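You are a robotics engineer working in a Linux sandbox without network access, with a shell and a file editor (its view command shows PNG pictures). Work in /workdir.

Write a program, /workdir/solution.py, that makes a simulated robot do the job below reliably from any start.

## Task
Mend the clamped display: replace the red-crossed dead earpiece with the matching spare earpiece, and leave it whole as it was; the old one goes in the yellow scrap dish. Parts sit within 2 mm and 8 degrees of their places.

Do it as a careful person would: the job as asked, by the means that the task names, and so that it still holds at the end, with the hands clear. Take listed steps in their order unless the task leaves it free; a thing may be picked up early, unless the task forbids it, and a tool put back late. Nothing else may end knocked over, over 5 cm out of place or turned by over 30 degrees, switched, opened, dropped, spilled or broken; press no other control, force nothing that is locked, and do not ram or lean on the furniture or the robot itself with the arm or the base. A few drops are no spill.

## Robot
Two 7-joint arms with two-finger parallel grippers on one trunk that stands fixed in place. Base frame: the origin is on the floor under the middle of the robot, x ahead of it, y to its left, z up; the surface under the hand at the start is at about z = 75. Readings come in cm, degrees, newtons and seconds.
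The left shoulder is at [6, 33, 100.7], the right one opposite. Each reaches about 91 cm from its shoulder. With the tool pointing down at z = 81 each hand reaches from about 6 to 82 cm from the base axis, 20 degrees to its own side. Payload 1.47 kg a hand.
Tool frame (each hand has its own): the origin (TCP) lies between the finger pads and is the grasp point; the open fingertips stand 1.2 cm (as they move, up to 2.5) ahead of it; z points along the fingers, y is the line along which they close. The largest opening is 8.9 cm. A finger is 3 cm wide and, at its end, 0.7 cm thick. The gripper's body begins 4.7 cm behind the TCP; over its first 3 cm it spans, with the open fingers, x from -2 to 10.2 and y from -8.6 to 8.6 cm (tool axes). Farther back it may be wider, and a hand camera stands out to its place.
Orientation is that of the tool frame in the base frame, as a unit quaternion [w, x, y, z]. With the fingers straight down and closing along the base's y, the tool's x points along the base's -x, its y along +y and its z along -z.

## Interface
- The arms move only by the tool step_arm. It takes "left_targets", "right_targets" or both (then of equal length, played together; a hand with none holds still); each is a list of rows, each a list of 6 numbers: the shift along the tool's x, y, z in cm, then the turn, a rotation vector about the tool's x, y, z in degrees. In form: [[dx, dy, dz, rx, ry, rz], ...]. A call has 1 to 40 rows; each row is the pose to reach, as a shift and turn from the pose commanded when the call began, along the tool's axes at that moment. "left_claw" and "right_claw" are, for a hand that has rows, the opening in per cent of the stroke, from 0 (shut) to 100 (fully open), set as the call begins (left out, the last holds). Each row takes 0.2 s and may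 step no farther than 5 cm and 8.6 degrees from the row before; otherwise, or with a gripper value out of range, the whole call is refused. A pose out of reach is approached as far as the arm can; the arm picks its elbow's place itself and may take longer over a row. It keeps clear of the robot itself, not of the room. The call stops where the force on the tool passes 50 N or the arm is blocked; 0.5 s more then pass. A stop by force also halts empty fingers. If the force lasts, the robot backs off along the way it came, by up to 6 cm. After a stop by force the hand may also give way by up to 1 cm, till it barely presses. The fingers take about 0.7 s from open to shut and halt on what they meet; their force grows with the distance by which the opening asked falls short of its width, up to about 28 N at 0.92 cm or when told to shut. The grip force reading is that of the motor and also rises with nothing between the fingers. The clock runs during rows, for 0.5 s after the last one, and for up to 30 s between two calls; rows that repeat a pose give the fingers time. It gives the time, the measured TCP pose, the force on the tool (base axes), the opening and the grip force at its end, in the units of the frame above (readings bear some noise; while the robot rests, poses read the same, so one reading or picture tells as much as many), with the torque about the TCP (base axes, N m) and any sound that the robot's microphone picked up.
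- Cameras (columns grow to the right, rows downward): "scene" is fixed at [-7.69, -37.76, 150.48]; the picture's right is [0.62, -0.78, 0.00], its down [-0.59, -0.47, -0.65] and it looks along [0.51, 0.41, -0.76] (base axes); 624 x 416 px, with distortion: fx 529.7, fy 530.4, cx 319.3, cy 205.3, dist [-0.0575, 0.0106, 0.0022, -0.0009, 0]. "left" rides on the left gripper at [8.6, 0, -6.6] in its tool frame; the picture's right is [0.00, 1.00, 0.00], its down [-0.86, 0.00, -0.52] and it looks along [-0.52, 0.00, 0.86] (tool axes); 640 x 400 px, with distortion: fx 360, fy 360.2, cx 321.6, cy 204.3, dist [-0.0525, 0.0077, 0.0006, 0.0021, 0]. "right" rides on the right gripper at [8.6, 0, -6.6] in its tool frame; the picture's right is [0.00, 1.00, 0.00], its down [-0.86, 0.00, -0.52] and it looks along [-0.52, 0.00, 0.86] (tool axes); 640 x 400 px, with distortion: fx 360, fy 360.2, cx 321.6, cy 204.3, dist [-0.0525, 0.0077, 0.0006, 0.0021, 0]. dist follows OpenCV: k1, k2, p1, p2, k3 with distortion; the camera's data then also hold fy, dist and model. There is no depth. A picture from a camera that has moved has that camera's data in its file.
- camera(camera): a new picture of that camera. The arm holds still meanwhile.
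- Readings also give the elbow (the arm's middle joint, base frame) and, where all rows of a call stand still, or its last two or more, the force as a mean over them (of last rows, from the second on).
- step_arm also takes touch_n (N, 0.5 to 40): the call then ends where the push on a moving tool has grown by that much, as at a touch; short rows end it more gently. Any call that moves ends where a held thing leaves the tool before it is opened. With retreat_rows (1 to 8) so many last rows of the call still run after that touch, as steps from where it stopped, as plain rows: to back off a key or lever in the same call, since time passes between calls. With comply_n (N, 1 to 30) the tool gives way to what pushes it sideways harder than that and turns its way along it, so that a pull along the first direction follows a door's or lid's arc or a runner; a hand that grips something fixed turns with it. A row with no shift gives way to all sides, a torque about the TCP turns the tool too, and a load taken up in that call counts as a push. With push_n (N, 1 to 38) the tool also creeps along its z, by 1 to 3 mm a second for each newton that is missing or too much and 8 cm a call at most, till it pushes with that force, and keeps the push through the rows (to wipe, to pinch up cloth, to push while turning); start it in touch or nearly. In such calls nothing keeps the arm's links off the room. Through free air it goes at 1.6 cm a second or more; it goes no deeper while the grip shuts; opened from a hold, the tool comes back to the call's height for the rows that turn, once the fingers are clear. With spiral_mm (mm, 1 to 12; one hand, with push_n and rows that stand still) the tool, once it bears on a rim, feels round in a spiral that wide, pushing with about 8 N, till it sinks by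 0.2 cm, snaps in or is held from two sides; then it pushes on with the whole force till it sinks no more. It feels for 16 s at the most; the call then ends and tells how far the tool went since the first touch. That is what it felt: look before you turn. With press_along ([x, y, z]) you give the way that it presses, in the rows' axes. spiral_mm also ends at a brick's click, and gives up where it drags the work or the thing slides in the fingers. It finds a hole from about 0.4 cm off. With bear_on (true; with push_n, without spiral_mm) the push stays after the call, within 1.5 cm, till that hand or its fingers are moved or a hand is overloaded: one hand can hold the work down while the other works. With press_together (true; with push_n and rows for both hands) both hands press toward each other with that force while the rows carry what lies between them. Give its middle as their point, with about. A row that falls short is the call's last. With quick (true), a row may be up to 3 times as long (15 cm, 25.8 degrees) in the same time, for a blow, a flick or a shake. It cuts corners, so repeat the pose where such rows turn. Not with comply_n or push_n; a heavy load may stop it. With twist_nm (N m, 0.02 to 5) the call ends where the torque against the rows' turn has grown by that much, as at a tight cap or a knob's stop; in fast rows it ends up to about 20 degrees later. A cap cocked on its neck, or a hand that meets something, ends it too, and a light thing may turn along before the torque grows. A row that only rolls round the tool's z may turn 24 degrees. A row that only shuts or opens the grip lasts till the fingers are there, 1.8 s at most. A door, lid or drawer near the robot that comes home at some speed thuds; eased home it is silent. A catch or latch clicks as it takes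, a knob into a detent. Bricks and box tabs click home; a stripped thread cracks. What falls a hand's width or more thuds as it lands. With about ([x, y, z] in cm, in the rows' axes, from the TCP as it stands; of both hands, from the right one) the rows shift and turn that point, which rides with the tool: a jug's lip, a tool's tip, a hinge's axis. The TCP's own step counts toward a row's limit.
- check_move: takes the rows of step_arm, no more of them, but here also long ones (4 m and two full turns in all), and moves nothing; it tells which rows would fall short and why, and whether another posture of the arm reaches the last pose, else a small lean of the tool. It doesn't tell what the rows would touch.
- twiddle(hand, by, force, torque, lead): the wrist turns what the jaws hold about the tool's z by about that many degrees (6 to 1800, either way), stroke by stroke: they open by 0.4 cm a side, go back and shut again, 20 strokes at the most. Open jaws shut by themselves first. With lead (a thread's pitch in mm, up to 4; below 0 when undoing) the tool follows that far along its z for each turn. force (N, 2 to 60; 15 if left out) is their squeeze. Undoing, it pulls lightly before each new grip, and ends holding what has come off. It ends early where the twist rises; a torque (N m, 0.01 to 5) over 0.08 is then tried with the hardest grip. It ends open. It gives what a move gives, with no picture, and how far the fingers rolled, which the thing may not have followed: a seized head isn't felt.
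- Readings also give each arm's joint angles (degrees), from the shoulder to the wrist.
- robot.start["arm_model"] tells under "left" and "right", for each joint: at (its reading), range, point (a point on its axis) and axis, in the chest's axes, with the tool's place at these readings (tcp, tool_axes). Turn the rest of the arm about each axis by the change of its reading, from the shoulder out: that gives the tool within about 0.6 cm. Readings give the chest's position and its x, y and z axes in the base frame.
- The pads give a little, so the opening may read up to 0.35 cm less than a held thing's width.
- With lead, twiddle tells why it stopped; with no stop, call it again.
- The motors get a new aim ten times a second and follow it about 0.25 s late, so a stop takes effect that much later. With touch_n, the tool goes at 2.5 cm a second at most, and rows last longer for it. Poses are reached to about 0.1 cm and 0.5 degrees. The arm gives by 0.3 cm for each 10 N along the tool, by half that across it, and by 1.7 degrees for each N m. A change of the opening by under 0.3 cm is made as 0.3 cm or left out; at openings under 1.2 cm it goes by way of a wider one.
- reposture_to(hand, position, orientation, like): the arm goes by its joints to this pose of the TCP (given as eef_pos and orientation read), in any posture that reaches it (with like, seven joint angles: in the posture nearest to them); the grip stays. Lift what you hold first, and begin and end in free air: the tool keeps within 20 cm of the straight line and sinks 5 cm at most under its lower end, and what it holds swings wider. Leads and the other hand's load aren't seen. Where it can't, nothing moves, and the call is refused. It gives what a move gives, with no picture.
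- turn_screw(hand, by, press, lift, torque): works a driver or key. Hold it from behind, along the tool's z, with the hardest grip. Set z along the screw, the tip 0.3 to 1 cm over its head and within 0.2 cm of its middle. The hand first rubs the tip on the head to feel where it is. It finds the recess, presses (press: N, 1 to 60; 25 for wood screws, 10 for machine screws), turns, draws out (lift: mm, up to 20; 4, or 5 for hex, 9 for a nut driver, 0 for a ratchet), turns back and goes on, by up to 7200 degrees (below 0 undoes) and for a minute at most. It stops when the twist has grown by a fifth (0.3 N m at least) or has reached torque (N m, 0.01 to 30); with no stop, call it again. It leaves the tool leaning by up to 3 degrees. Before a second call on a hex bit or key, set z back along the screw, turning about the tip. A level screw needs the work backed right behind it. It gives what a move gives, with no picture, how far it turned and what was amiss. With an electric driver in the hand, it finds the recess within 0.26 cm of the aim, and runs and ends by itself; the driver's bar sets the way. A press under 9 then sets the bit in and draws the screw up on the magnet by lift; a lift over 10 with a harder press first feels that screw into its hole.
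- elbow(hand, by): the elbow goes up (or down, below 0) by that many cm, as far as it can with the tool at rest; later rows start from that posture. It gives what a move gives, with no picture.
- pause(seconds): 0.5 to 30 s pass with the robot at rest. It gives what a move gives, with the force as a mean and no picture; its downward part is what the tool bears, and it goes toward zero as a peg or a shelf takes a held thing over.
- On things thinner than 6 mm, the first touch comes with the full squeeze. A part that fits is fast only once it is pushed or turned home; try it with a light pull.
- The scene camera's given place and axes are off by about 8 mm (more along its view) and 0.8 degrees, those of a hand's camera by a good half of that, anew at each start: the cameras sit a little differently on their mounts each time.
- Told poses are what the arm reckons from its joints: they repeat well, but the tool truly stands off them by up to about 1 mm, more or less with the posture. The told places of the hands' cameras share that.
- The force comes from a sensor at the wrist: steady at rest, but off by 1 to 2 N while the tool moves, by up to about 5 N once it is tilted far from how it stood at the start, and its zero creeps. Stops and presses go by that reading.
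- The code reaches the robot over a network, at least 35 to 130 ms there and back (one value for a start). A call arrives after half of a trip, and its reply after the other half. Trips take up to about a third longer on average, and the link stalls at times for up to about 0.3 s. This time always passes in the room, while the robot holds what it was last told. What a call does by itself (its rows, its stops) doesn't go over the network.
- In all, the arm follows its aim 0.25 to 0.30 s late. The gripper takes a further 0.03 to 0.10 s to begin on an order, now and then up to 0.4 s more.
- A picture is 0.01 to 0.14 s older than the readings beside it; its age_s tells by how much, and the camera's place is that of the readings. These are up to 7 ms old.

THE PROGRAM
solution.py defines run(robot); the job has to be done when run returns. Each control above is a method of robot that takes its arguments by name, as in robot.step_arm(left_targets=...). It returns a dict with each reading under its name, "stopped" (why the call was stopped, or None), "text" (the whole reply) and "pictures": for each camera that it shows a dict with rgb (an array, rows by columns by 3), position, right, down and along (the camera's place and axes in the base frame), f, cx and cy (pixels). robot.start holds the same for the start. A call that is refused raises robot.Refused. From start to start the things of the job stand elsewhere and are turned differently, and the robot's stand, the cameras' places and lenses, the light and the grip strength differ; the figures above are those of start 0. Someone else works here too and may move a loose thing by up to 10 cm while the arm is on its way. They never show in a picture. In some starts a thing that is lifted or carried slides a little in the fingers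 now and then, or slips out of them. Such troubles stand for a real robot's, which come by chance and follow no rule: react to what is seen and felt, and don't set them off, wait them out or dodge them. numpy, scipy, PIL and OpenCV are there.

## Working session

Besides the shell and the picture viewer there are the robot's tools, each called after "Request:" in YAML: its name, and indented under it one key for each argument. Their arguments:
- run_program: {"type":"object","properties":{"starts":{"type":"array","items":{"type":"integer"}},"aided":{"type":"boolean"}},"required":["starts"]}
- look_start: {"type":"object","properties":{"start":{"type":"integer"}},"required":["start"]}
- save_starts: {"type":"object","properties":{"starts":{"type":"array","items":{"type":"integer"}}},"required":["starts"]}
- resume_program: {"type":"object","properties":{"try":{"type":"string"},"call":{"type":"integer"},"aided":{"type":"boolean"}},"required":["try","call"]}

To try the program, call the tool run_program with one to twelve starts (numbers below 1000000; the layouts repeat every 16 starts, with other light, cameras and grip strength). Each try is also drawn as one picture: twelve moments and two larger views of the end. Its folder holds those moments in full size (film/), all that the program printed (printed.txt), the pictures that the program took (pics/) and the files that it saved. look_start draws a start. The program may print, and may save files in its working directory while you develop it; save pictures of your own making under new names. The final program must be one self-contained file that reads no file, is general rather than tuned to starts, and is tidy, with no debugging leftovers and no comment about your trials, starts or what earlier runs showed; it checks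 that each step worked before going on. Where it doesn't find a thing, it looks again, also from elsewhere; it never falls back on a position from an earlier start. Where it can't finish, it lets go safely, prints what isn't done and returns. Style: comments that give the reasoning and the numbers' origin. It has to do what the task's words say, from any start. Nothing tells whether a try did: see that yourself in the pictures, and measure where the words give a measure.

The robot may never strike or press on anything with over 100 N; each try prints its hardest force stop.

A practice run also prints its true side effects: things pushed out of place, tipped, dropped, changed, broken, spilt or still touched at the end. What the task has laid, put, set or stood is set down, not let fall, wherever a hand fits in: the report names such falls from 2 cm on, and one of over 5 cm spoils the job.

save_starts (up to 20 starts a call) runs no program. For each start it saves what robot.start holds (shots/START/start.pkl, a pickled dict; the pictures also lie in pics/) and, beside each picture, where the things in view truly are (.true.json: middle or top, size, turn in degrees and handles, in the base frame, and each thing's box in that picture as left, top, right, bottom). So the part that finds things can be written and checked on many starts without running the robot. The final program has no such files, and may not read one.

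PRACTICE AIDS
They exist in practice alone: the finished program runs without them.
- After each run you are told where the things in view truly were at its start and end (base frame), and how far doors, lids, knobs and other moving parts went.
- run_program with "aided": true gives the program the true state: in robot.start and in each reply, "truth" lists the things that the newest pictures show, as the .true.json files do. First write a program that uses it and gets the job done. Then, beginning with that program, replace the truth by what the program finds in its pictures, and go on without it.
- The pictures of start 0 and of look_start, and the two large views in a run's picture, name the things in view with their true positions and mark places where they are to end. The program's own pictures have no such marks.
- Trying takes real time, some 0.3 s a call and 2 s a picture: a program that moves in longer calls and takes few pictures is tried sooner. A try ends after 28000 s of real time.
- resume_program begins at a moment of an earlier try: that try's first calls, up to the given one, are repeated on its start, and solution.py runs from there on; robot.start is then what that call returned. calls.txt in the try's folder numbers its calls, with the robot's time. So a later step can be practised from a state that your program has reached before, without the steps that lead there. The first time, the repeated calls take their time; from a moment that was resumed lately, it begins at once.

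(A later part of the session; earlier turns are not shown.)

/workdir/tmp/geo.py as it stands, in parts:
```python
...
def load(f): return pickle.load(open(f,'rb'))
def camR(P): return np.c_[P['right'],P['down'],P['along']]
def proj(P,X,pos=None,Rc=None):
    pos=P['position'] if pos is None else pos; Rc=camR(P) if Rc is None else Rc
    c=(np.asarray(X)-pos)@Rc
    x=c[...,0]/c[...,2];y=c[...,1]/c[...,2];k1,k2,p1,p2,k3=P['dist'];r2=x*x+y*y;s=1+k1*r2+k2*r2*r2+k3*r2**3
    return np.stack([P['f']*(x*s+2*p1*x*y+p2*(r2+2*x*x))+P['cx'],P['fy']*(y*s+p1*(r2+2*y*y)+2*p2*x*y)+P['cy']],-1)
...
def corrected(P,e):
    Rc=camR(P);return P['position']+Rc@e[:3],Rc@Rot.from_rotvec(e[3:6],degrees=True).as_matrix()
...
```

```bash
cd /workdir; cat >> tmp/geo.py <<'E'
from scipy.optimize import least_squares
LUM=np.array([1,1,1])/3.;WARM=np.array([.5,0,-.5]);RED=np.array([.5,-.5,0])
def prep(P):
    if 'img' not in P: P['img']=cv2.GaussianBlur(P['rgb'].astype(np.float32),(0,0),0.7)
    return P['img']
def seg(a,b,ch,n=None,sp=0.2,trim=0.12):
    """left of a->b (seen from above) is the side where the channel is higher"""
    a=np.array(a,float);b=np.array(b,float);L=np.linalg.norm(b-a);t=(b-a)/L
    s=np.linspace(trim,L-trim,n or 8)
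    return a+s[:,None]*t,np.tile(t,(len(s),1)),np.tile(ch,(len(s),1))
def cat(ss): return [np.concatenate(z) for z in zip(*ss)]
def rect(x0,x1,y0,y1,z,ch,n=8,sides='nrfl',trim=0.12):
    c={'l':((x0,y0,z),(x1,y0,z)),'f':((x1,y0,z),(x1,y1,z)),'r':((x1,y1,z),(x0,y1,z)),'n':((x0,y1,z),(x0,y0,z))}
    return [seg(*c[k],ch,n,trim=trim) for k in sides]
def match(P,uv,uv2,ch,R):
    t=uv2-uv;t/=np.linalg.norm(t,axis=1)[:,None];n=np.c_[t[:,1],-t[:,0]]
    s=np.arange(-R-1,R+1.01,0.5);prof=0
    for k in(-1,0,1):
        m=(uv+k*t)[:,None,:]+s[None,:,None]*n[:,None,:]
        prof=prof+cv2.remap(prep(P),m[...,0].astype(np.float32),m[...,1].astype(np.float32),cv2.INTER_CUBIC,borderMode=cv2.BORDER_REPLICATE)/3
    d=np.einsum('nsc,nc->ns',prof[:,2:]-prof[:,:-2],ch);s=s[1:-1]
    i=np.clip(d.argmax(1),1,len(s)-2);k=np.arange(len(i));a,b,c=d[k,i-1],d[k,i],d[k,i+1]
    off=s[i]+0.5*np.clip(0.5*(a-c)/np.minimum(a-2*b+c,-1e-6),-1,1)
    ok=(b>3)&(b>=a)&(b>=c)&(uv[:,0]>4)&(uv[:,0]<635)&(uv[:,1]>4)&(uv[:,1]<395)
    return uv+off[:,None]*n,n,ok
def draw(P,uv,q,ok,sc=2):
    im=cv2.resize((255*(P['rgb'][:,:,::-1]/255.)**0.7).astype(np.uint8),None,fx=sc,fy=sc,interpolation=cv2.INTER_CUBIC)
    for a,b,o in zip(uv,q,ok):
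        if abs(a).max()<2000:
            cv2.circle(im,tuple(np.round((a+.5)*sc-.5).astype(int)),1,(0,255,0) if o else (0,0,255),-1)
    return im
def bundle(Ps,fun,p0,prior,Rs=(6,4,3,2,2)):
    """fun(p,i)-> uv,uv2,ch"""
    p=p0.copy()
    for R in Rs:
        M=[]
        for i,P in enumerate(Ps):
            uv,uv2,ch=fun(p,i);M.append(match(P,uv,uv2,ch,R))
        def res(p): return np.concatenate([(((fun(p,i)[0]-M[i][0])*M[i][1]).sum(1))[M[i][2]] for i in range(len(Ps))])
        r=res(p);sc=max(0.4,R/5)
        for it in range(4):
            r=res(p);w=1/(1+(r/sc)**2)/0.3**2
            J=np.stack([(res(p+1e-4*np.eye(len(p))[j])-r)/1e-4 for j in range(len(p))],1)
            H=J.T@(J*w[:,None])+np.diag(1/prior**2)
            p=p-np.linalg.solve(H,J.T@(w*r)+(p-p0)/prior**2)
    print('median res',np.median(abs(res(p))),len(r))
    return p,np.sqrt(np.diag(np.linalg.inv(H))),M
E
cat > tmp/fitjig.py <<'E'
from geo import *
np.set_printoptions(precision=3,suppress=True,linewidth=160)
fs=[f'../runs/002_start0/b{i}.pkl' for i in range(7)]+[f'../runs/004_start0/{n}.pkl' for n in ['g0','g2']]+[f'../runs/005_start0/{n}.pkl' for n in ['d1','d2','d3','d4','d5','p0','k0','e0']]
Ps=[load(f) for f in fs];e0=np.load('e0.npy');B=np.array([43.2,-8,75])
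names='sx0 sx1 sy0 sy1 sz  bx0 bx1 by0 by1 bz oxa oxb oy0 oy1 oz oya ex0 ex1 kz f'.split()
g0=np.array([-2.2,3.4,-11.5,-3.1,1.76, -3.75,4.95,-13.6,2.6,1.4, -2.8,4.0,-10,-4,1.8,-12.4,-1.4,2.6,2.45,1])
def model(g,i):
    sx0,sx1,sy0,sy1,sz,bx0,bx1,by0,by1,bz,oxa,oxb,oy0,oy1,oz,oya,ex0,ex1,kz,f=g
    ss=rect(sx0,sx1,sy0,sy1,sz,LUM,14)+rect(bx0,bx1,by0,by1,bz,-WARM,10,'rl',0.4)
    ss+=[seg((bx1,-3.5,bz),(bx1,by1,bz),-WARM,8,trim=.4),seg((bx0,by1,bz),(bx0,-3.5,bz),-WARM,8,trim=.4)]
    ss+=rect(oxa-.9,oxa,oy0,oy1,oz,WARM,5,'lfr',.2)+rect(oxb,oxb+.9,oy0,oy1,oz,WARM,5,'lr',.2)
    if i<9: ss+=rect(-2.1,2.1,-.9,.9,kz,LUM,8)
    return cat(ss)
N=len(g0)
def fun(p,i):
    X,T,ch=model(p[:N],i);d=p[N+6+6*i:N+12+6*i]
    pos,Rc=corrected(Ps[i],p[N:N+6]);pos=pos+d[:3];Rc=Rot.from_rotvec(d[3:],degrees=True).as_matrix()@Rc
    P=dict(Ps[i],f=360*p[N-1],fy=360.2*p[N-1])
    return proj(P,X+B,pos,Rc),proj(P,X+B+.01*T,pos,Rc),ch
p0=np.r_[g0,e0,np.tile([.1,0,-.1,0,0,0],len(Ps))*0];prior=np.r_[np.full(N,.2),np.full(6,.5),np.tile([.07,.07,.07,.05,.05,.05],len(Ps))];prior[N-1]=0.01;prior[4]=0.02
p0[N:N+3]=[-.45,-.4,.15]
p,sd,M=bundle(Ps,fun,p0,prior,(9,6,4,3,2))
print({n:(round(float(a),3),round(float(b),3)) for n,a,b in zip(names,p,sd)});print('e',p[N:N+6],sd[N:N+6])
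for i,f in enumerate(fs):
    P=Ps[i];d=p[N+6+6*i:N+12+6*i]
    print(f[-6:],d,'cam-tcp', P['position']-P['tcp']-P['R']@[8.65,0,-6.62], Rot.from_matrix(camR(P)@(P['R']@np.array([[0,-.856,-.517],[1,0,0],[0,-.517,.856]])).T).as_rotvec(degrees=True))
np.save('e1.npy',p[N:N+6]);pickle.dump({f:p[N+6+6*i:N+12+6*i] for i,f in enumerate(fs)},open('dpose.pkl','wb'))
I=[draw(Ps[i],fun(p,i)[0],M[i][0],M[i][2]&(abs(((fun(p,i)[0]-M[i][0])*M[i][1]).sum(1))<.7),1) for i in (1,3,6,8)]
cv2.imwrite('a.png',np.vstack([np.hstack(I[:2]),np.hstack(I[2:])]))
E
cd tmp; time python3 fitjig.py
```

```text
median res 0.1280442900642068 1792
{'sx0': (-2.215, 0.003), 'sx1': (3.408, 0.004), 'sy0': (-11.548, 0.008), 'sy1': (-3.108, 0.003), 'sz': (1.765, 0.019), 'bx0': (-3.769, 0.003), 'bx1': (4.945, 0.004), 'by0': (-13.701, 0.011), 'by1': (2.638, 0.003), 'bz': (1.363, 0.019), 'oxa': (-2.826, 0.003), 'oxb': (3.998, 0.2), 'oy0': (-10.02, 0.007), 'oy1': (-4.027, 0.003), 'oz': (1.828, 0.019), 'oya': (-12.4, 0.2), 'ex0': (-1.4, 0.2), 'ex1': (2.6, 0.2), 'kz': (2.484, 0.019), 'f': (1.0, 0.001)}
e [-0.48  -0.447  0.199 -0.192  0.434 -0.074] [0.018 0.021 0.028 0.024 0.023 0.015]
b0.pkl [ 0.05   0.017  0.051  0.047 -0.025 -0.002] cam-tcp [-0.073 -0.05   0.003] [ 0.011  0.006 -0.001]
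b1.pkl [ 0.065 -0.012  0.014  0.016 -0.054 -0.043] cam-tcp [-0.087 -0.017  0.016] [-0.072 -0.047  0.022]
b2.pkl [ 0.107  0.013  0.065  0.034 -0.001  0.073] cam-tcp [-0.079 -0.086 -0.061] [-0.174  0.132 -0.1  ]
b3.pkl [ 0.128  0.203  0.007  0.036 -0.007 -0.001] cam-tcp [-0.063 -0.05   0.01 ] [-0.105  0.045  0.015]
b4.pkl [ 0.128 -0.024 -0.008  0.002 -0.058  0.081] cam-tcp [-0.083 -0.045 -0.015] [-0.029  0.111 -0.01 ]
b5.pkl [ 0.125 -0.015 -0.025  0.018 -0.071  0.092] cam-tcp [-0.088 -0.033  0.027] [-0.183 -0.001  0.096]
b6.pkl [-0.004 -0.04  -0.063 -0.024  0.147 -0.013] cam-tcp [-0.103 -0.032 -0.022] [-0.123 -0.122  0.041]
g0.pkl [ 0.062  0.012 -0.022  0.006 -0.071 -0.046] cam-tcp [-0.09  -0.047  0.03 ] [-0.177  0.005 -0.042]
g2.pkl [ 0.062 -0.01  -0.002 -0.028 -0.061 -0.023] cam-tcp [-0.067 -0.037  0.027] [-0.132  0.117 -0.039]
d1.pkl [ 0.072 -0.014 -0.003  0.015 -0.09  -0.034] cam-tcp [-0.073 -0.026  0.013] [-0.145  0.086 -0.039]
d2.pkl [ 0.095  0.011 -0.006  0.053  0.018 -0.06 ] cam-tcp [-0.105 -0.04   0.002] [-0.098  0.04  -0.034]
d3.pkl [ 0.114  0.231  0.018 -0.007 -0.036  0.027] cam-tcp [-0.088 -0.051 -0.012] [-0.127  0.053  0.01 ]
d4.pkl [ 0.095  0.136 -0.015  0.272 -0.046  0.054] cam-tcp [-0.072 -0.03  -0.002] [-0.086  0.07  -0.048]
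d5.pkl [ 0.098 -0.035 -0.025  0.009 -0.089 -0.018] cam-tcp [-0.072 -0.021  0.001] [-0.185  0.07  -0.091]
p0.pkl [ 0.052 -0.007 -0.036  0.008 -0.019 -0.03 ] cam-tcp [-0.077 -0.037  0.015] [-0.15   0.023  0.011]
k0.pkl [ 0.06   0.005  0.002  0.043 -0.046 -0.074] cam-tcp [-0.067 -0.047  0.017] [-0.175  0.061 -0.038]
e0.pkl [ 0.02   0.026 -0.018  0.003 -0.004 -0.026] cam-tcp [-0.06  -0.043  0.01 ] [-0.136  0.105 -0.035]
real	0m23.105s
user	0m24.936s
sys	0m0.152s
```

View /workdir/tmp/a.png

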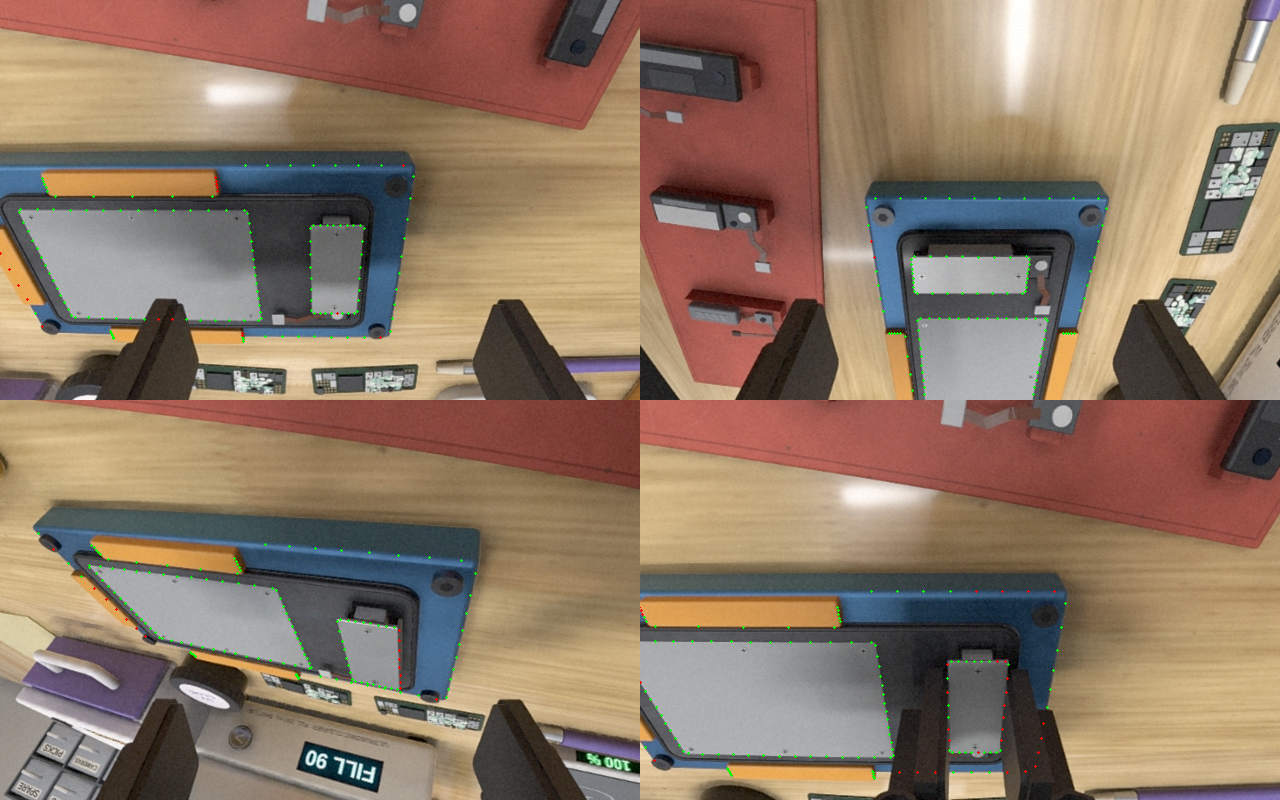

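```bash
cd /workdir/tmp; cat > fitfing.py <<'E'
from geo import *
np.set_printoptions(precision=3,suppress=True,linewidth=160)
e=np.load('e1.npy')
Rm=np.array([[0,-.856,-.517],[1,0,0],[0,-.517,.856]]);Rm=Rot.from_matrix(Rm).as_matrix()
P=load('../runs/002_start0/b1.pkl');pos,Rc=corrected(P,e);pos=pos+[.065,-.01,.01]
t=np.array([-1,1,-1])*(pos-P['tcp']);Rt=P['R'].T@Rc
print('mount',t,Rt,Rot.from_matrix(Rm.T@Rt).as_rotvec(degrees=True));pickle.dump((t,Rt),open('mount0.pkl','wb'))
I=[]
for n in ['f100','f30','f0']:
    P=load(f'../runs/003_start0/{n}.pkl')
    # picture rectified onto the plane of the fingers' near faces (tool x = 1.5)
    Z,Y=np.meshgrid(np.arange(3,-1.5,-.0125),np.arange(-7,7,.0125),indexing='ij')
    uv=proj(P,np.stack([Y*0+1.5,Y,Z],-1),t,Rt).astype(np.float32)
    im=(255*(cv2.remap(P['rgb'],uv[...,0],uv[...,1],cv2.INTER_CUBIC)[:,:,::-1]/255.)**.5).astype(np.uint8)
    for i in range(-7,7): cv2.line(im,((i+7)*80,0),((i+7)*80,12),(0,255,0));cv2.putText(im,str(i),((i+7)*80,25),0,0.5,(0,255,0))
    for i in range(-1,4): cv2.line(im,(0,(3-i)*80),(12,(3-i)*80),(0,255,0));cv2.putText(im,str(i),(14,(3-i)*80),0,0.5,(0,255,0))
    I.append(im)
cv2.imwrite('a.png',np.vstack(I))
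E
python3 fitfing.py
```

```text
mount [ 8.926 -0.482 -6.282] [[ 0.005 -0.854 -0.521]
 [ 1.     0.002  0.007]
 [-0.005 -0.52   0.854]] [-0.238  0.383 -0.13 ]
```

View /workdir/tmp/a.png

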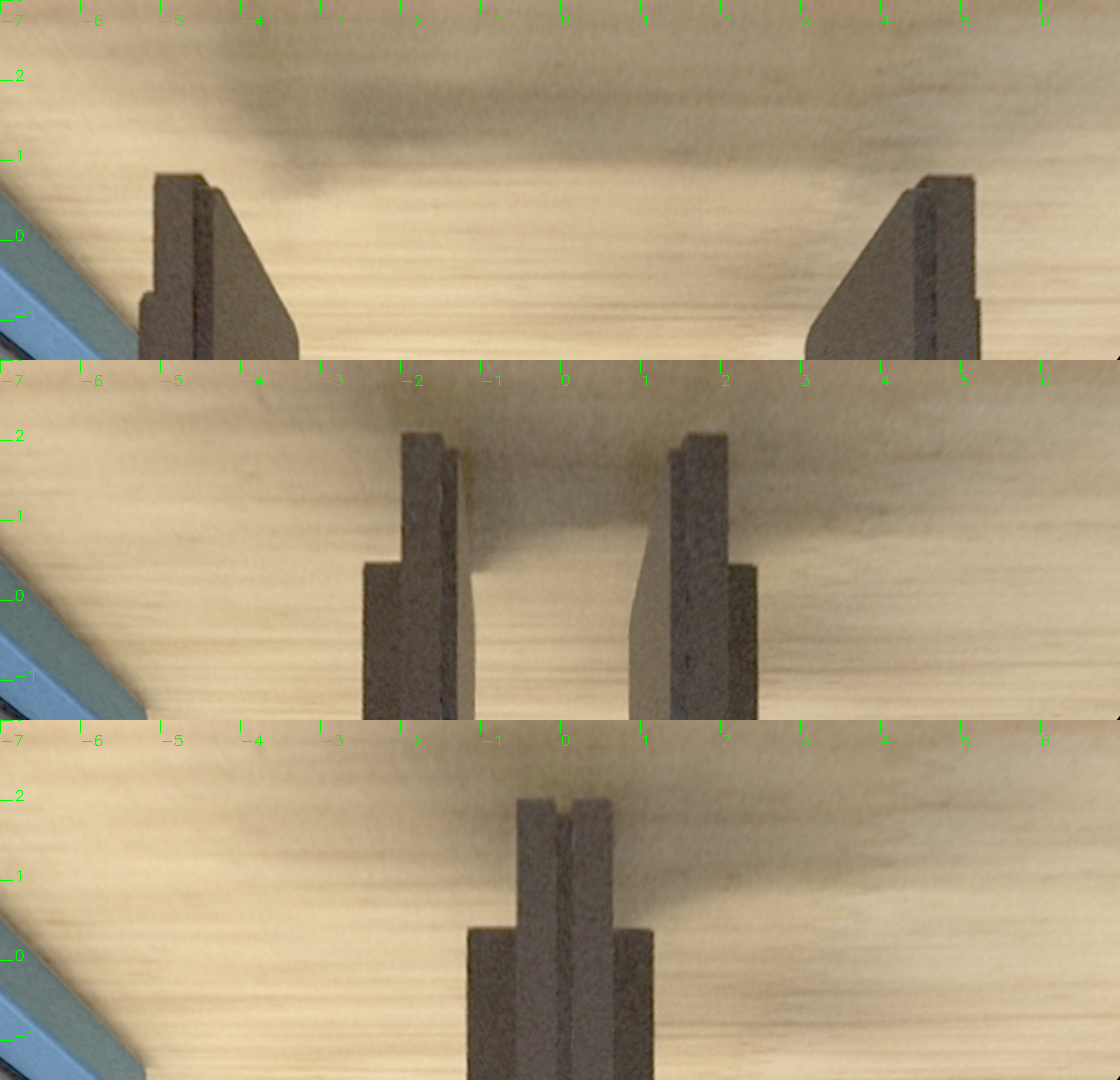

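```bash
cd /workdir/tmp; cat > fitfing2.py <<'E'
from geo import *
np.set_printoptions(precision=3,suppress=True,linewidth=160)
t,Rt=pickle.load(open('mount0.pkl','rb'))
W={100:8.89,60:5.28,40:3.59,30:2.68,22:2.0,15:1.27,10:.81,0:0};Zt={100:76.18,60:77.21,40:77.41,30:77.49,22:77.51,15:77.48,10:77.46,0:77.4}
for xf in (1.5,1.3):
  for c,w in W.items():
    P=load(f'../runs/003_start0/f{c}.pkl')
    def fun(p,i):
        z,o,m=p
        ss=[seg((xf,m+o,z),(xf,m+o-.45,z),-LUM,5,trim=.1),seg((xf,m-o+.45,z),(xf,m-o,z),-LUM,5,trim=.1),seg((xf,m+o,z-1.3),(xf,m+o,z),-LUM,8),seg((xf,m-o,z),(xf,m-o,z-1.3),-LUM,8)]
        X,T,ch=cat(ss);return proj(P,X,t,Rt),proj(P,X+.01*T,t,Rt),ch
    import io,contextlib
    with contextlib.redirect_stdout(io.StringIO()): p,sd,M=bundle([P],fun,np.array([Zt[c]-75.42+(1.5-xf)*1.1,w/2+.68,0]),np.array([1,1,1.]))
    print(xf,c,w,'z',p[0].round(3),'touch-z',(Zt[c]-75-p[0]).round(3),'outer-w/2',(p[1]-w/2).round(3),'mid',p[2].round(3),M[0][2].sum())
E
python3 fitfing2.py
```

```text
1.5 100 8.89 z 0.831 touch-z 0.349 outer-w/2 0.697 mid 0.049 26
1.5 60 5.28 z 1.833 touch-z 0.377 outer-w/2 0.705 mid 0.051 26
1.5 40 3.59 z 2.038 touch-z 0.372 outer-w/2 0.701 mid 0.052 26
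1.5 30 2.68 z 2.096 touch-z 0.394 outer-w/2 0.707 mid 0.054 26
1.5 22 2.0 z 2.11 touch-z 0.4 outer-w/2 0.695 mid 0.053 26
1.5 15 1.27 z 2.109 touch-z 0.371 outer-w/2 0.71 mid 0.051 26
1.5 10 0.81 z 2.097 touch-z 0.363 outer-w/2 0.688 mid 0.052 26
1.5 0 0 z 2.023 touch-z 0.377 outer-w/2 0.605 mid 0.053 26
1.3 100 8.89 z 1.023 touch-z 0.157 outer-w/2 0.836 mid 0.064 26
1.3 60 5.28 z 2.051 touch-z 0.159 outer-w/2 0.796 mid 0.066 26
1.3 40 3.59 z 2.263 touch-z 0.147 outer-w/2 0.768 mid 0.066 26
1.3 30 2.68 z 2.321 touch-z 0.169 outer-w/2 0.762 mid 0.068 26
1.3 22 2.0 z 2.337 touch-z 0.173 outer-w/2 0.741 mid 0.068 26
1.3 15 1.27 z 2.335 touch-z 0.145 outer-w/2 0.746 mid 0.066 26
1.3 10 0.81 z 2.323 touch-z 0.137 outer-w/2 0.718 mid 0.067 26
1.3 0 0 z 2.248 touch-z 0.152 outer-w/2 0.621 mid 0.068 26
```

```bash
cd /workdir; ls -la . tmp runs; cat tmp/lib.py; cat tmp/geo.py; cat solution.py
```

```text
.:
total 32
drwxr-xr-x  7 agent agent 4096 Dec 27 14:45 .
drwxr-xr-x 22 root  root  4096 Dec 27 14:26 ..
drwxr-xr-x  2 agent agent 4096 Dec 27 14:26 pics
drwxr-xr-x 10 agent agent 4096 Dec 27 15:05 runs
drwxr-xr-x 18 agent agent 4096 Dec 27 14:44 shots
-rw-r--r--  1 agent agent 3396 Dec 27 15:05 solution.py
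drwxr-xr-x  3 agent agent 4096 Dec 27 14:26 start0
drwxr-xr-x  2 agent agent 4096 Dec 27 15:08 tmp

runs:
total 40
drwxr-xr-x 10 agent agent 4096 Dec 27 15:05 .
drwxr-xr-x  7 agent agent 4096 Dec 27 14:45 ..
drwxr-xr-x  4 agent agent 4096 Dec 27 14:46 002_start0
drwxr-xr-x  4 agent agent 4096 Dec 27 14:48 003_start0
drwxr-xr-x  4 agent agent 4096 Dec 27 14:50 004_start0
drwxr-xr-x  4 agent agent 4096 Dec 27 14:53 005_start0
drwxr-xr-x  4 agent agent 4096 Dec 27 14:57 006_start0
drwxr-xr-x  4 agent agent 4096 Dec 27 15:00 007_start0
drwxr-xr-x  4 agent agent 4096 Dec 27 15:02 008_start0
drwxr-xr-x  4 agent agent 4096 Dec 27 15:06 009_start5

tmp:
total 20424
drwxr-xr-x 2 agent agent    4096 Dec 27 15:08 .
drwxr-xr-x 7 agent agent    4096 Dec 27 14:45 ..
-rw-r--r-- 1 agent agent 1196717 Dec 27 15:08 a.png
-rw-r--r-- 1 agent agent 1952567 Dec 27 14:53 b.png
-rw-r--r-- 1 agent agent     655 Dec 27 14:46 crop.py
-rw-r--r-- 1 agent agent    1924 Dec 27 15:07 dpose.pkl
-rw-r--r-- 1 agent agent     176 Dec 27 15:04 e0.npy
-rw-r--r-- 1 agent agent     176 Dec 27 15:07 e1.npy
-rw-r--r-- 1 agent agent    1157 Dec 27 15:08 fitfing.py
-rw-r--r-- 1 agent agent     935 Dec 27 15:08 fitfing2.py
-rw-r--r-- 1 agent agent    2151 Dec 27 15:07 fitjig.py
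-rw-r--r-- 1 agent agent    3830 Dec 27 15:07 geo.py
-rw-r--r-- 1 agent agent 2744314 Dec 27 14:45 le0.png
-rw-r--r-- 1 agent agent 2584444 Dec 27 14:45 le1.png
-rw-r--r-- 1 agent agent    2641 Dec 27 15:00 lib.py
-rw-r--r-- 1 agent agent     492 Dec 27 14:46 mont.py
-rw-r--r-- 1 agent agent     312 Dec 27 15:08 mount0.pkl
-rw-r--r-- 1 agent agent 2848995 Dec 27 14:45 ri0.png
-rw-r--r-- 1 agent agent 2953918 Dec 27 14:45 ri1.png
-rw-r--r-- 1 agent agent 3349866 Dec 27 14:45 sc0.png
-rw-r--r-- 1 agent agent 3212087 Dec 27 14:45 sc1.png
-rw-r--r-- 1 agent agent    1017 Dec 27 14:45 sum.py
import numpy as np, cv2, pickle
from scipy.spatial.transform import Rotation as Rot
DOWN=np.diag([-1.,1.,-1.])
def Rz(a): return Rot.from_euler('z',a,degrees=True).as_matrix()
def Ry(a): return Rot.from_euler('y',a,degrees=True).as_matrix()
def Rx(a): return Rot.from_euler('x',a,degrees=True).as_matrix()
def q2R(q): return Rot.from_quat([q[1],q[2],q[3],q[0]]).as_matrix()
class Arm:
    def __init__(s,robot,hand):
        s.robot=robot;s.hand=hand;s.r=robot.start
        s.p=np.array(s.r[hand+'_eef_pos'],float);s.R=q2R(s.r[hand+'_orientation'])
    def meas(s): return np.array(s.r[s.hand+'_eef_pos'],float),q2R(s.r[s.hand+'_orientation'])
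    def go(s,p,R=None,step=3.0,claw=None,hold=0,**kw):
        p=np.array(p,float);R=s.R if R is None else R
        d=s.R.T@(p-s.p);rv=Rot.from_matrix(s.R.T@R).as_rotvec(degrees=True)
        n=int(max(1,np.ceil(np.linalg.norm(d)/step),np.ceil(np.linalg.norm(rv)/8)))
        rows=[[float(v) for v in np.r_[d,rv]*(i+1)/n] for i in range(n)]
        rows+=[rows[-1]]*hold
        a={s.hand+'_targets':rows}
        if claw is not None:a[s.hand+'_claw']=claw
        s.r=s.robot.step_arm(**a,**kw)
        mp,mR=s.meas()
        if s.r['stopped'] or np.linalg.norm(mp-p)>0.6 or Rot.from_matrix(mR.T@R).magnitude()>0.03: s.p,s.R=mp,mR
        else: s.p,s.R=p,R
        print(np.round(p,2),'->',s.r[s.hand+'_eef_pos'],s.r[s.hand+'_orientation'],'F',s.r[s.hand+'_force'],'w',s.r[s.hand+'_grip_width'],s.r[s.hand+'_grip_force'],[l[:17]+l[31:70] if l.startswith('stopped') else l[:150] for l in s.r['text'].split('\n') if not l.startswith(('left','right','time','chest'))])
        return s.r
    def pic(s,name=None,cam=None):
        cam=cam or s.hand
        r=s.robot.camera(camera=cam)
        P=r['pictures'][cam]
        P['tcp'],P['R']=s.meas()
        if name: pickle.dump(dict(P,truth=r.get('truth')),open(name+'.pkl','wb'))
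        return P

def truth(r): return {t['name']:t for t in r['truth'] if 'centre' in t}

def show(r,ks=['bracket','selfie','dead','matching']):
    for t in r.get('truth') or []:
        if any(k in t['name'] for k in ks): print('    ',t['name'][:12],t['centre'],t['yaw'],t['tilt'],t['foot_top_z'])
def tour(A,b,tag):
    A.go(b+[0,0,6],DOWN)
    A.go(b+[7,0,3.6],DOWN,hold=2);A.pic(tag+'0')
    A.go(b+[1.5,0,3.6],DOWN,hold=2);A.pic(tag+'1')
    A.go(b+[0,0,3.6],Ry(-25)@DOWN,hold=2);A.pic(tag+'2')
    A.go(b+[0,0,3.6],DOWN)
    A.go(b+[0,0,3.6],Rz(-90)@DOWN,hold=2);A.pic(tag+'3')
    A.go(b+[0,0,3.6],Rz(-90)@Ry(-25)@DOWN,hold=2);A.pic(tag+'4')
    A.go(b+[0,0,3.6],DOWN)
    A.go(b+[0,0,3.6],Rz(70)@Ry(-10)@DOWN,hold=2);A.pic(tag+'5')
    A.go(b+[0,0,6],DOWN)
import numpy as np,cv2,pickle,glob
from scipy.spatial.transform import Rotation as Rot
def load(f): return pickle.load(open(f,'rb'))
def camR(P): return np.c_[P['right'],P['down'],P['along']]
def proj(P,X,pos=None,Rc=None):
    pos=P['position'] if pos is None else pos; Rc=camR(P) if Rc is None else Rc
    c=(np.asarray(X)-pos)@Rc
    x=c[...,0]/c[...,2];y=c[...,1]/c[...,2];k1,k2,p1,p2,k3=P['dist'];r2=x*x+y*y;s=1+k1*r2+k2*r2*r2+k3*r2**3
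    return np.stack([P['f']*(x*s+2*p1*x*y+p2*(r2+2*x*x))+P['cx'],P['fy']*(y*s+p1*(r2+2*y*y)+2*p2*x*y)+P['cy']],-1)
def ray(P,uv,Rc=None):
    K=np.array([[P['f'],0,P['cx']],[0,P['fy'],P['cy']],[0,0,1]])
    n=cv2.undistortPoints(np.asarray(uv,float).reshape(-1,1,2),K,P['dist']).reshape(-1,2)
    return np.c_[n,np.ones(len(n))]@(camR(P) if Rc is None else Rc).T
def corrected(P,e):
    Rc=camR(P);return P['position']+Rc@e[:3],Rc@Rot.from_rotvec(e[3:6],degrees=True).as_matrix()
def ortho(P,e,x0,x1,y0,y1,z,res,gamma=0.7):
    pos,Rc=corrected(P,e)
    X,Y=np.meshgrid(np.arange(x0,x1,res),np.arange(y0,y1,res),indexing='ij')
    uv=proj(P,np.stack([X,Y,X*0+z],-1),pos,Rc).astype(np.float32)
    return (255*(cv2.remap(P['rgb'],uv[...,0],uv[...,1],cv2.INTER_CUBIC)/255.)**gamma).astype(np.uint8)
from scipy.optimize import least_squares
LUM=np.array([1,1,1])/3.;WARM=np.array([.5,0,-.5]);RED=np.array([.5,-.5,0])
def prep(P):
    if 'img' not in P: P['img']=cv2.GaussianBlur(P['rgb'].astype(np.float32),(0,0),0.7)
    return P['img']
def seg(a,b,ch,n=None,sp=0.2,trim=0.12):
    """left of a->b (seen from above) is the side where the channel is higher"""
    a=np.array(a,float);b=np.array(b,float);L=np.linalg.norm(b-a);t=(b-a)/L
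    s=np.linspace(trim,L-trim,n or 8)
    return a+s[:,None]*t,np.tile(t,(len(s),1)),np.tile(ch,(len(s),1))
def cat(ss): return [np.concatenate(z) for z in zip(*ss)]
def rect(x0,x1,y0,y1,z,ch,n=8,sides='nrfl',trim=0.12):
    c={'l':((x0,y0,z),(x1,y0,z)),'f':((x1,y0,z),(x1,y1,z)),'r':((x1,y1,z),(x0,y1,z)),'n':((x0,y1,z),(x0,y0,z))}
    return [seg(*c[k],ch,n,trim=trim) for k in sides]
def match(P,uv,uv2,ch,R):
    t=uv2-uv;t/=np.linalg.norm(t,axis=1)[:,None];n=np.c_[t[:,1],-t[:,0]]
    s=np.arange(-R-1,R+1.01,0.5);prof=0
    for k in(-1,0,1):
        m=(uv+k*t)[:,None,:]+s[None,:,None]*n[:,None,:]
        prof=prof+cv2.remap(prep(P),m[...,0].astype(np.float32),m[...,1].astype(np.float32),cv2.INTER_CUBIC,borderMode=cv2.BORDER_REPLICATE)/3
    d=np.einsum('nsc,nc->ns',prof[:,2:]-prof[:,:-2],ch);s=s[1:-1]
    i=np.clip(d.argmax(1),1,len(s)-2);k=np.arange(len(i));a,b,c=d[k,i-1],d[k,i],d[k,i+1]
    off=s[i]+0.5*np.clip(0.5*(a-c)/np.minimum(a-2*b+c,-1e-6),-1,1)
    ok=(b>3)&(b>=a)&(b>=c)&(uv[:,0]>4)&(uv[:,0]<635)&(uv[:,1]>4)&(uv[:,1]<395)
    return uv+off[:,None]*n,n,ok
def draw(P,uv,q,ok,sc=2):
    im=cv2.resize((255*(P['rgb'][:,:,::-1]/255.)**0.7).astype(np.uint8),None,fx=sc,fy=sc,interpolation=cv2.INTER_CUBIC)
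    for a,b,o in zip(uv,q,ok):
        if abs(a).max()<2000:
            cv2.circle(im,tuple(np.round((a+.5)*sc-.5).astype(int)),1,(0,255,0) if o else (0,0,255),-1)
    return im
def bundle(Ps,fun,p0,prior,Rs=(6,4,3,2,2)):
    """fun(p,i)-> uv,uv2,ch"""
    p=p0.copy()
    for R in Rs:
        M=[]
        for i,P in enumerate(Ps):
            uv,uv2,ch=fun(p,i);M.append(match(P,uv,uv2,ch,R))
        def res(p): return np.concatenate([(((fun(p,i)[0]-M[i][0])*M[i][1]).sum(1))[M[i][2]] for i in range(len(Ps))])
        r=res(p);sc=max(0.4,R/5)
        for it in range(4):
            r=res(p);w=1/(1+(r/sc)**2)/0.3**2
            J=np.stack([(res(p+1e-4*np.eye(len(p))[j])-r)/1e-4 for j in range(len(p))],1)
            H=J.T@(J*w[:,None])+np.diag(1/prior**2)
            p=p-np.linalg.solve(H,J.T@(w*r)+(p-p0)/prior**2)
    print('median res',np.median(abs(res(p))),len(r))
    return p,np.sqrt(np.diag(np.linalg.inv(H))),M
import numpy as np, cv2, pickle
from scipy.spatial.transform import Rotation as Rot
DOWN=np.diag([-1.,1.,-1.])
def Rz(a): return Rot.from_euler('z',a,degrees=True).as_matrix()
def Ry(a): return Rot.from_euler('y',a,degrees=True).as_matrix()
def Rx(a): return Rot.from_euler('x',a,degrees=True).as_matrix()
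def q2R(q): return Rot.from_quat([q[1],q[2],q[3],q[0]]).as_matrix()
class Arm:
    def __init__(s,robot,hand):
        s.robot=robot;s.hand=hand;s.r=robot.start
        s.p=np.array(s.r[hand+'_eef_pos'],float);s.R=q2R(s.r[hand+'_orientation'])
    def meas(s): return np.array(s.r[s.hand+'_eef_pos'],float),q2R(s.r[s.hand+'_orientation'])
    def go(s,p,R=None,step=3.0,claw=None,hold=0,**kw):
        p=np.array(p,float);R=s.R if R is None else R
        d=s.R.T@(p-s.p);rv=Rot.from_matrix(s.R.T@R).as_rotvec(degrees=True)
        n=int(max(1,np.ceil(np.linalg.norm(d)/step),np.ceil(np.linalg.norm(rv)/8)))
        rows=[[float(v) for v in np.r_[d,rv]*(i+1)/n] for i in range(n)]
        rows+=[rows[-1]]*hold
        a={s.hand+'_targets':rows}
        if claw is not None:a[s.hand+'_claw']=claw
        s.r=s.robot.step_arm(**a,**kw)
        mp,mR=s.meas()
        if s.r['stopped'] or np.linalg.norm(mp-p)>0.6 or Rot.from_matrix(mR.T@R).magnitude()>0.03: s.p,s.R=mp,mR
        else: s.p,s.R=p,R
        print(np.round(p,2),'->',s.r[s.hand+'_eef_pos'],s.r[s.hand+'_orientation'],'F',s.r[s.hand+'_force'],'w',s.r[s.hand+'_grip_width'],s.r[s.hand+'_grip_force'],[l[:17]+l[31:70] if l.startswith('stopped') else l[:150] for l in s.r['text'].split('\n') if not l.startswith(('left','right','time','chest'))])
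        return s.r
    def pic(s,name=None,cam=None):
        cam=cam or s.hand
        r=s.robot.camera(camera=cam)
        P=r['pictures'][cam]
        P['tcp'],P['R']=s.meas()
        if name: pickle.dump(dict(P,truth=r.get('truth')),open(name+'.pkl','wb'))
        return P

def truth(r): return {t['name']:t for t in r['truth'] if 'centre' in t}

def show(r,ks=['bracket','selfie','dead','matching']):
    for t in r.get('truth') or []:
        if any(k in t['name'] for k in ks): print('    ',t['name'][:12],t['centre'],t['yaw'],t['tilt'],t['foot_top_z'])
def tour(A,b,tag):
    A.go(b+[0,0,6],DOWN)
    A.go(b+[7,0,3.6],DOWN,hold=2);A.pic(tag+'0')
    A.go(b+[1.5,0,3.6],DOWN,hold=2);A.pic(tag+'1')
    A.go(b+[0,0,3.6],Ry(-25)@DOWN,hold=2);A.pic(tag+'2')
    A.go(b+[0,0,3.6],DOWN)
    A.go(b+[0,0,3.6],Rz(-90)@DOWN,hold=2);A.pic(tag+'3')
    A.go(b+[0,0,3.6],Rz(-90)@Ry(-25)@DOWN,hold=2);A.pic(tag+'4')
    A.go(b+[0,0,3.6],DOWN)
    A.go(b+[0,0,3.6],Rz(70)@Ry(-10)@DOWN,hold=2);A.pic(tag+'5')
    A.go(b+[0,0,6],DOWN)
def run(robot):
    import io,contextlib
    L=Arm(robot,'left');A=Arm(robot,'right')
    with contextlib.redirect_stdout(io.StringIO()):
        L.go([35,35,105]);A.go([43,-8,86],DOWN)
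    def go(p,**k):
        with contextlib.redirect_stdout(io.StringIO()): A.go(p,DOWN,**k)
        m,R=A.meas()
        print(np.round(p,2),np.round(m-p,2),np.round(Rot.from_matrix(R@DOWN.T).as_rotvec(degrees=True),1),A.r['right_joint angles'])
    p=np.array([43,-8,83.])
    for i in range(10): go(p+[0.03*i,0,0],hold=1)
    for i in range(6): go(p+[0.27-0.03*i,0,0],hold=1)
    for i in range(6): go(p+[0.12,0.03*i,0],hold=1)
    for i in range(4):
        go(p+[0,0,1],hold=1);go(p,hold=1)
    for i in range(3):
        go(p+[0,0,1],hold=1);go(p,hold=3,step=0.1)
```

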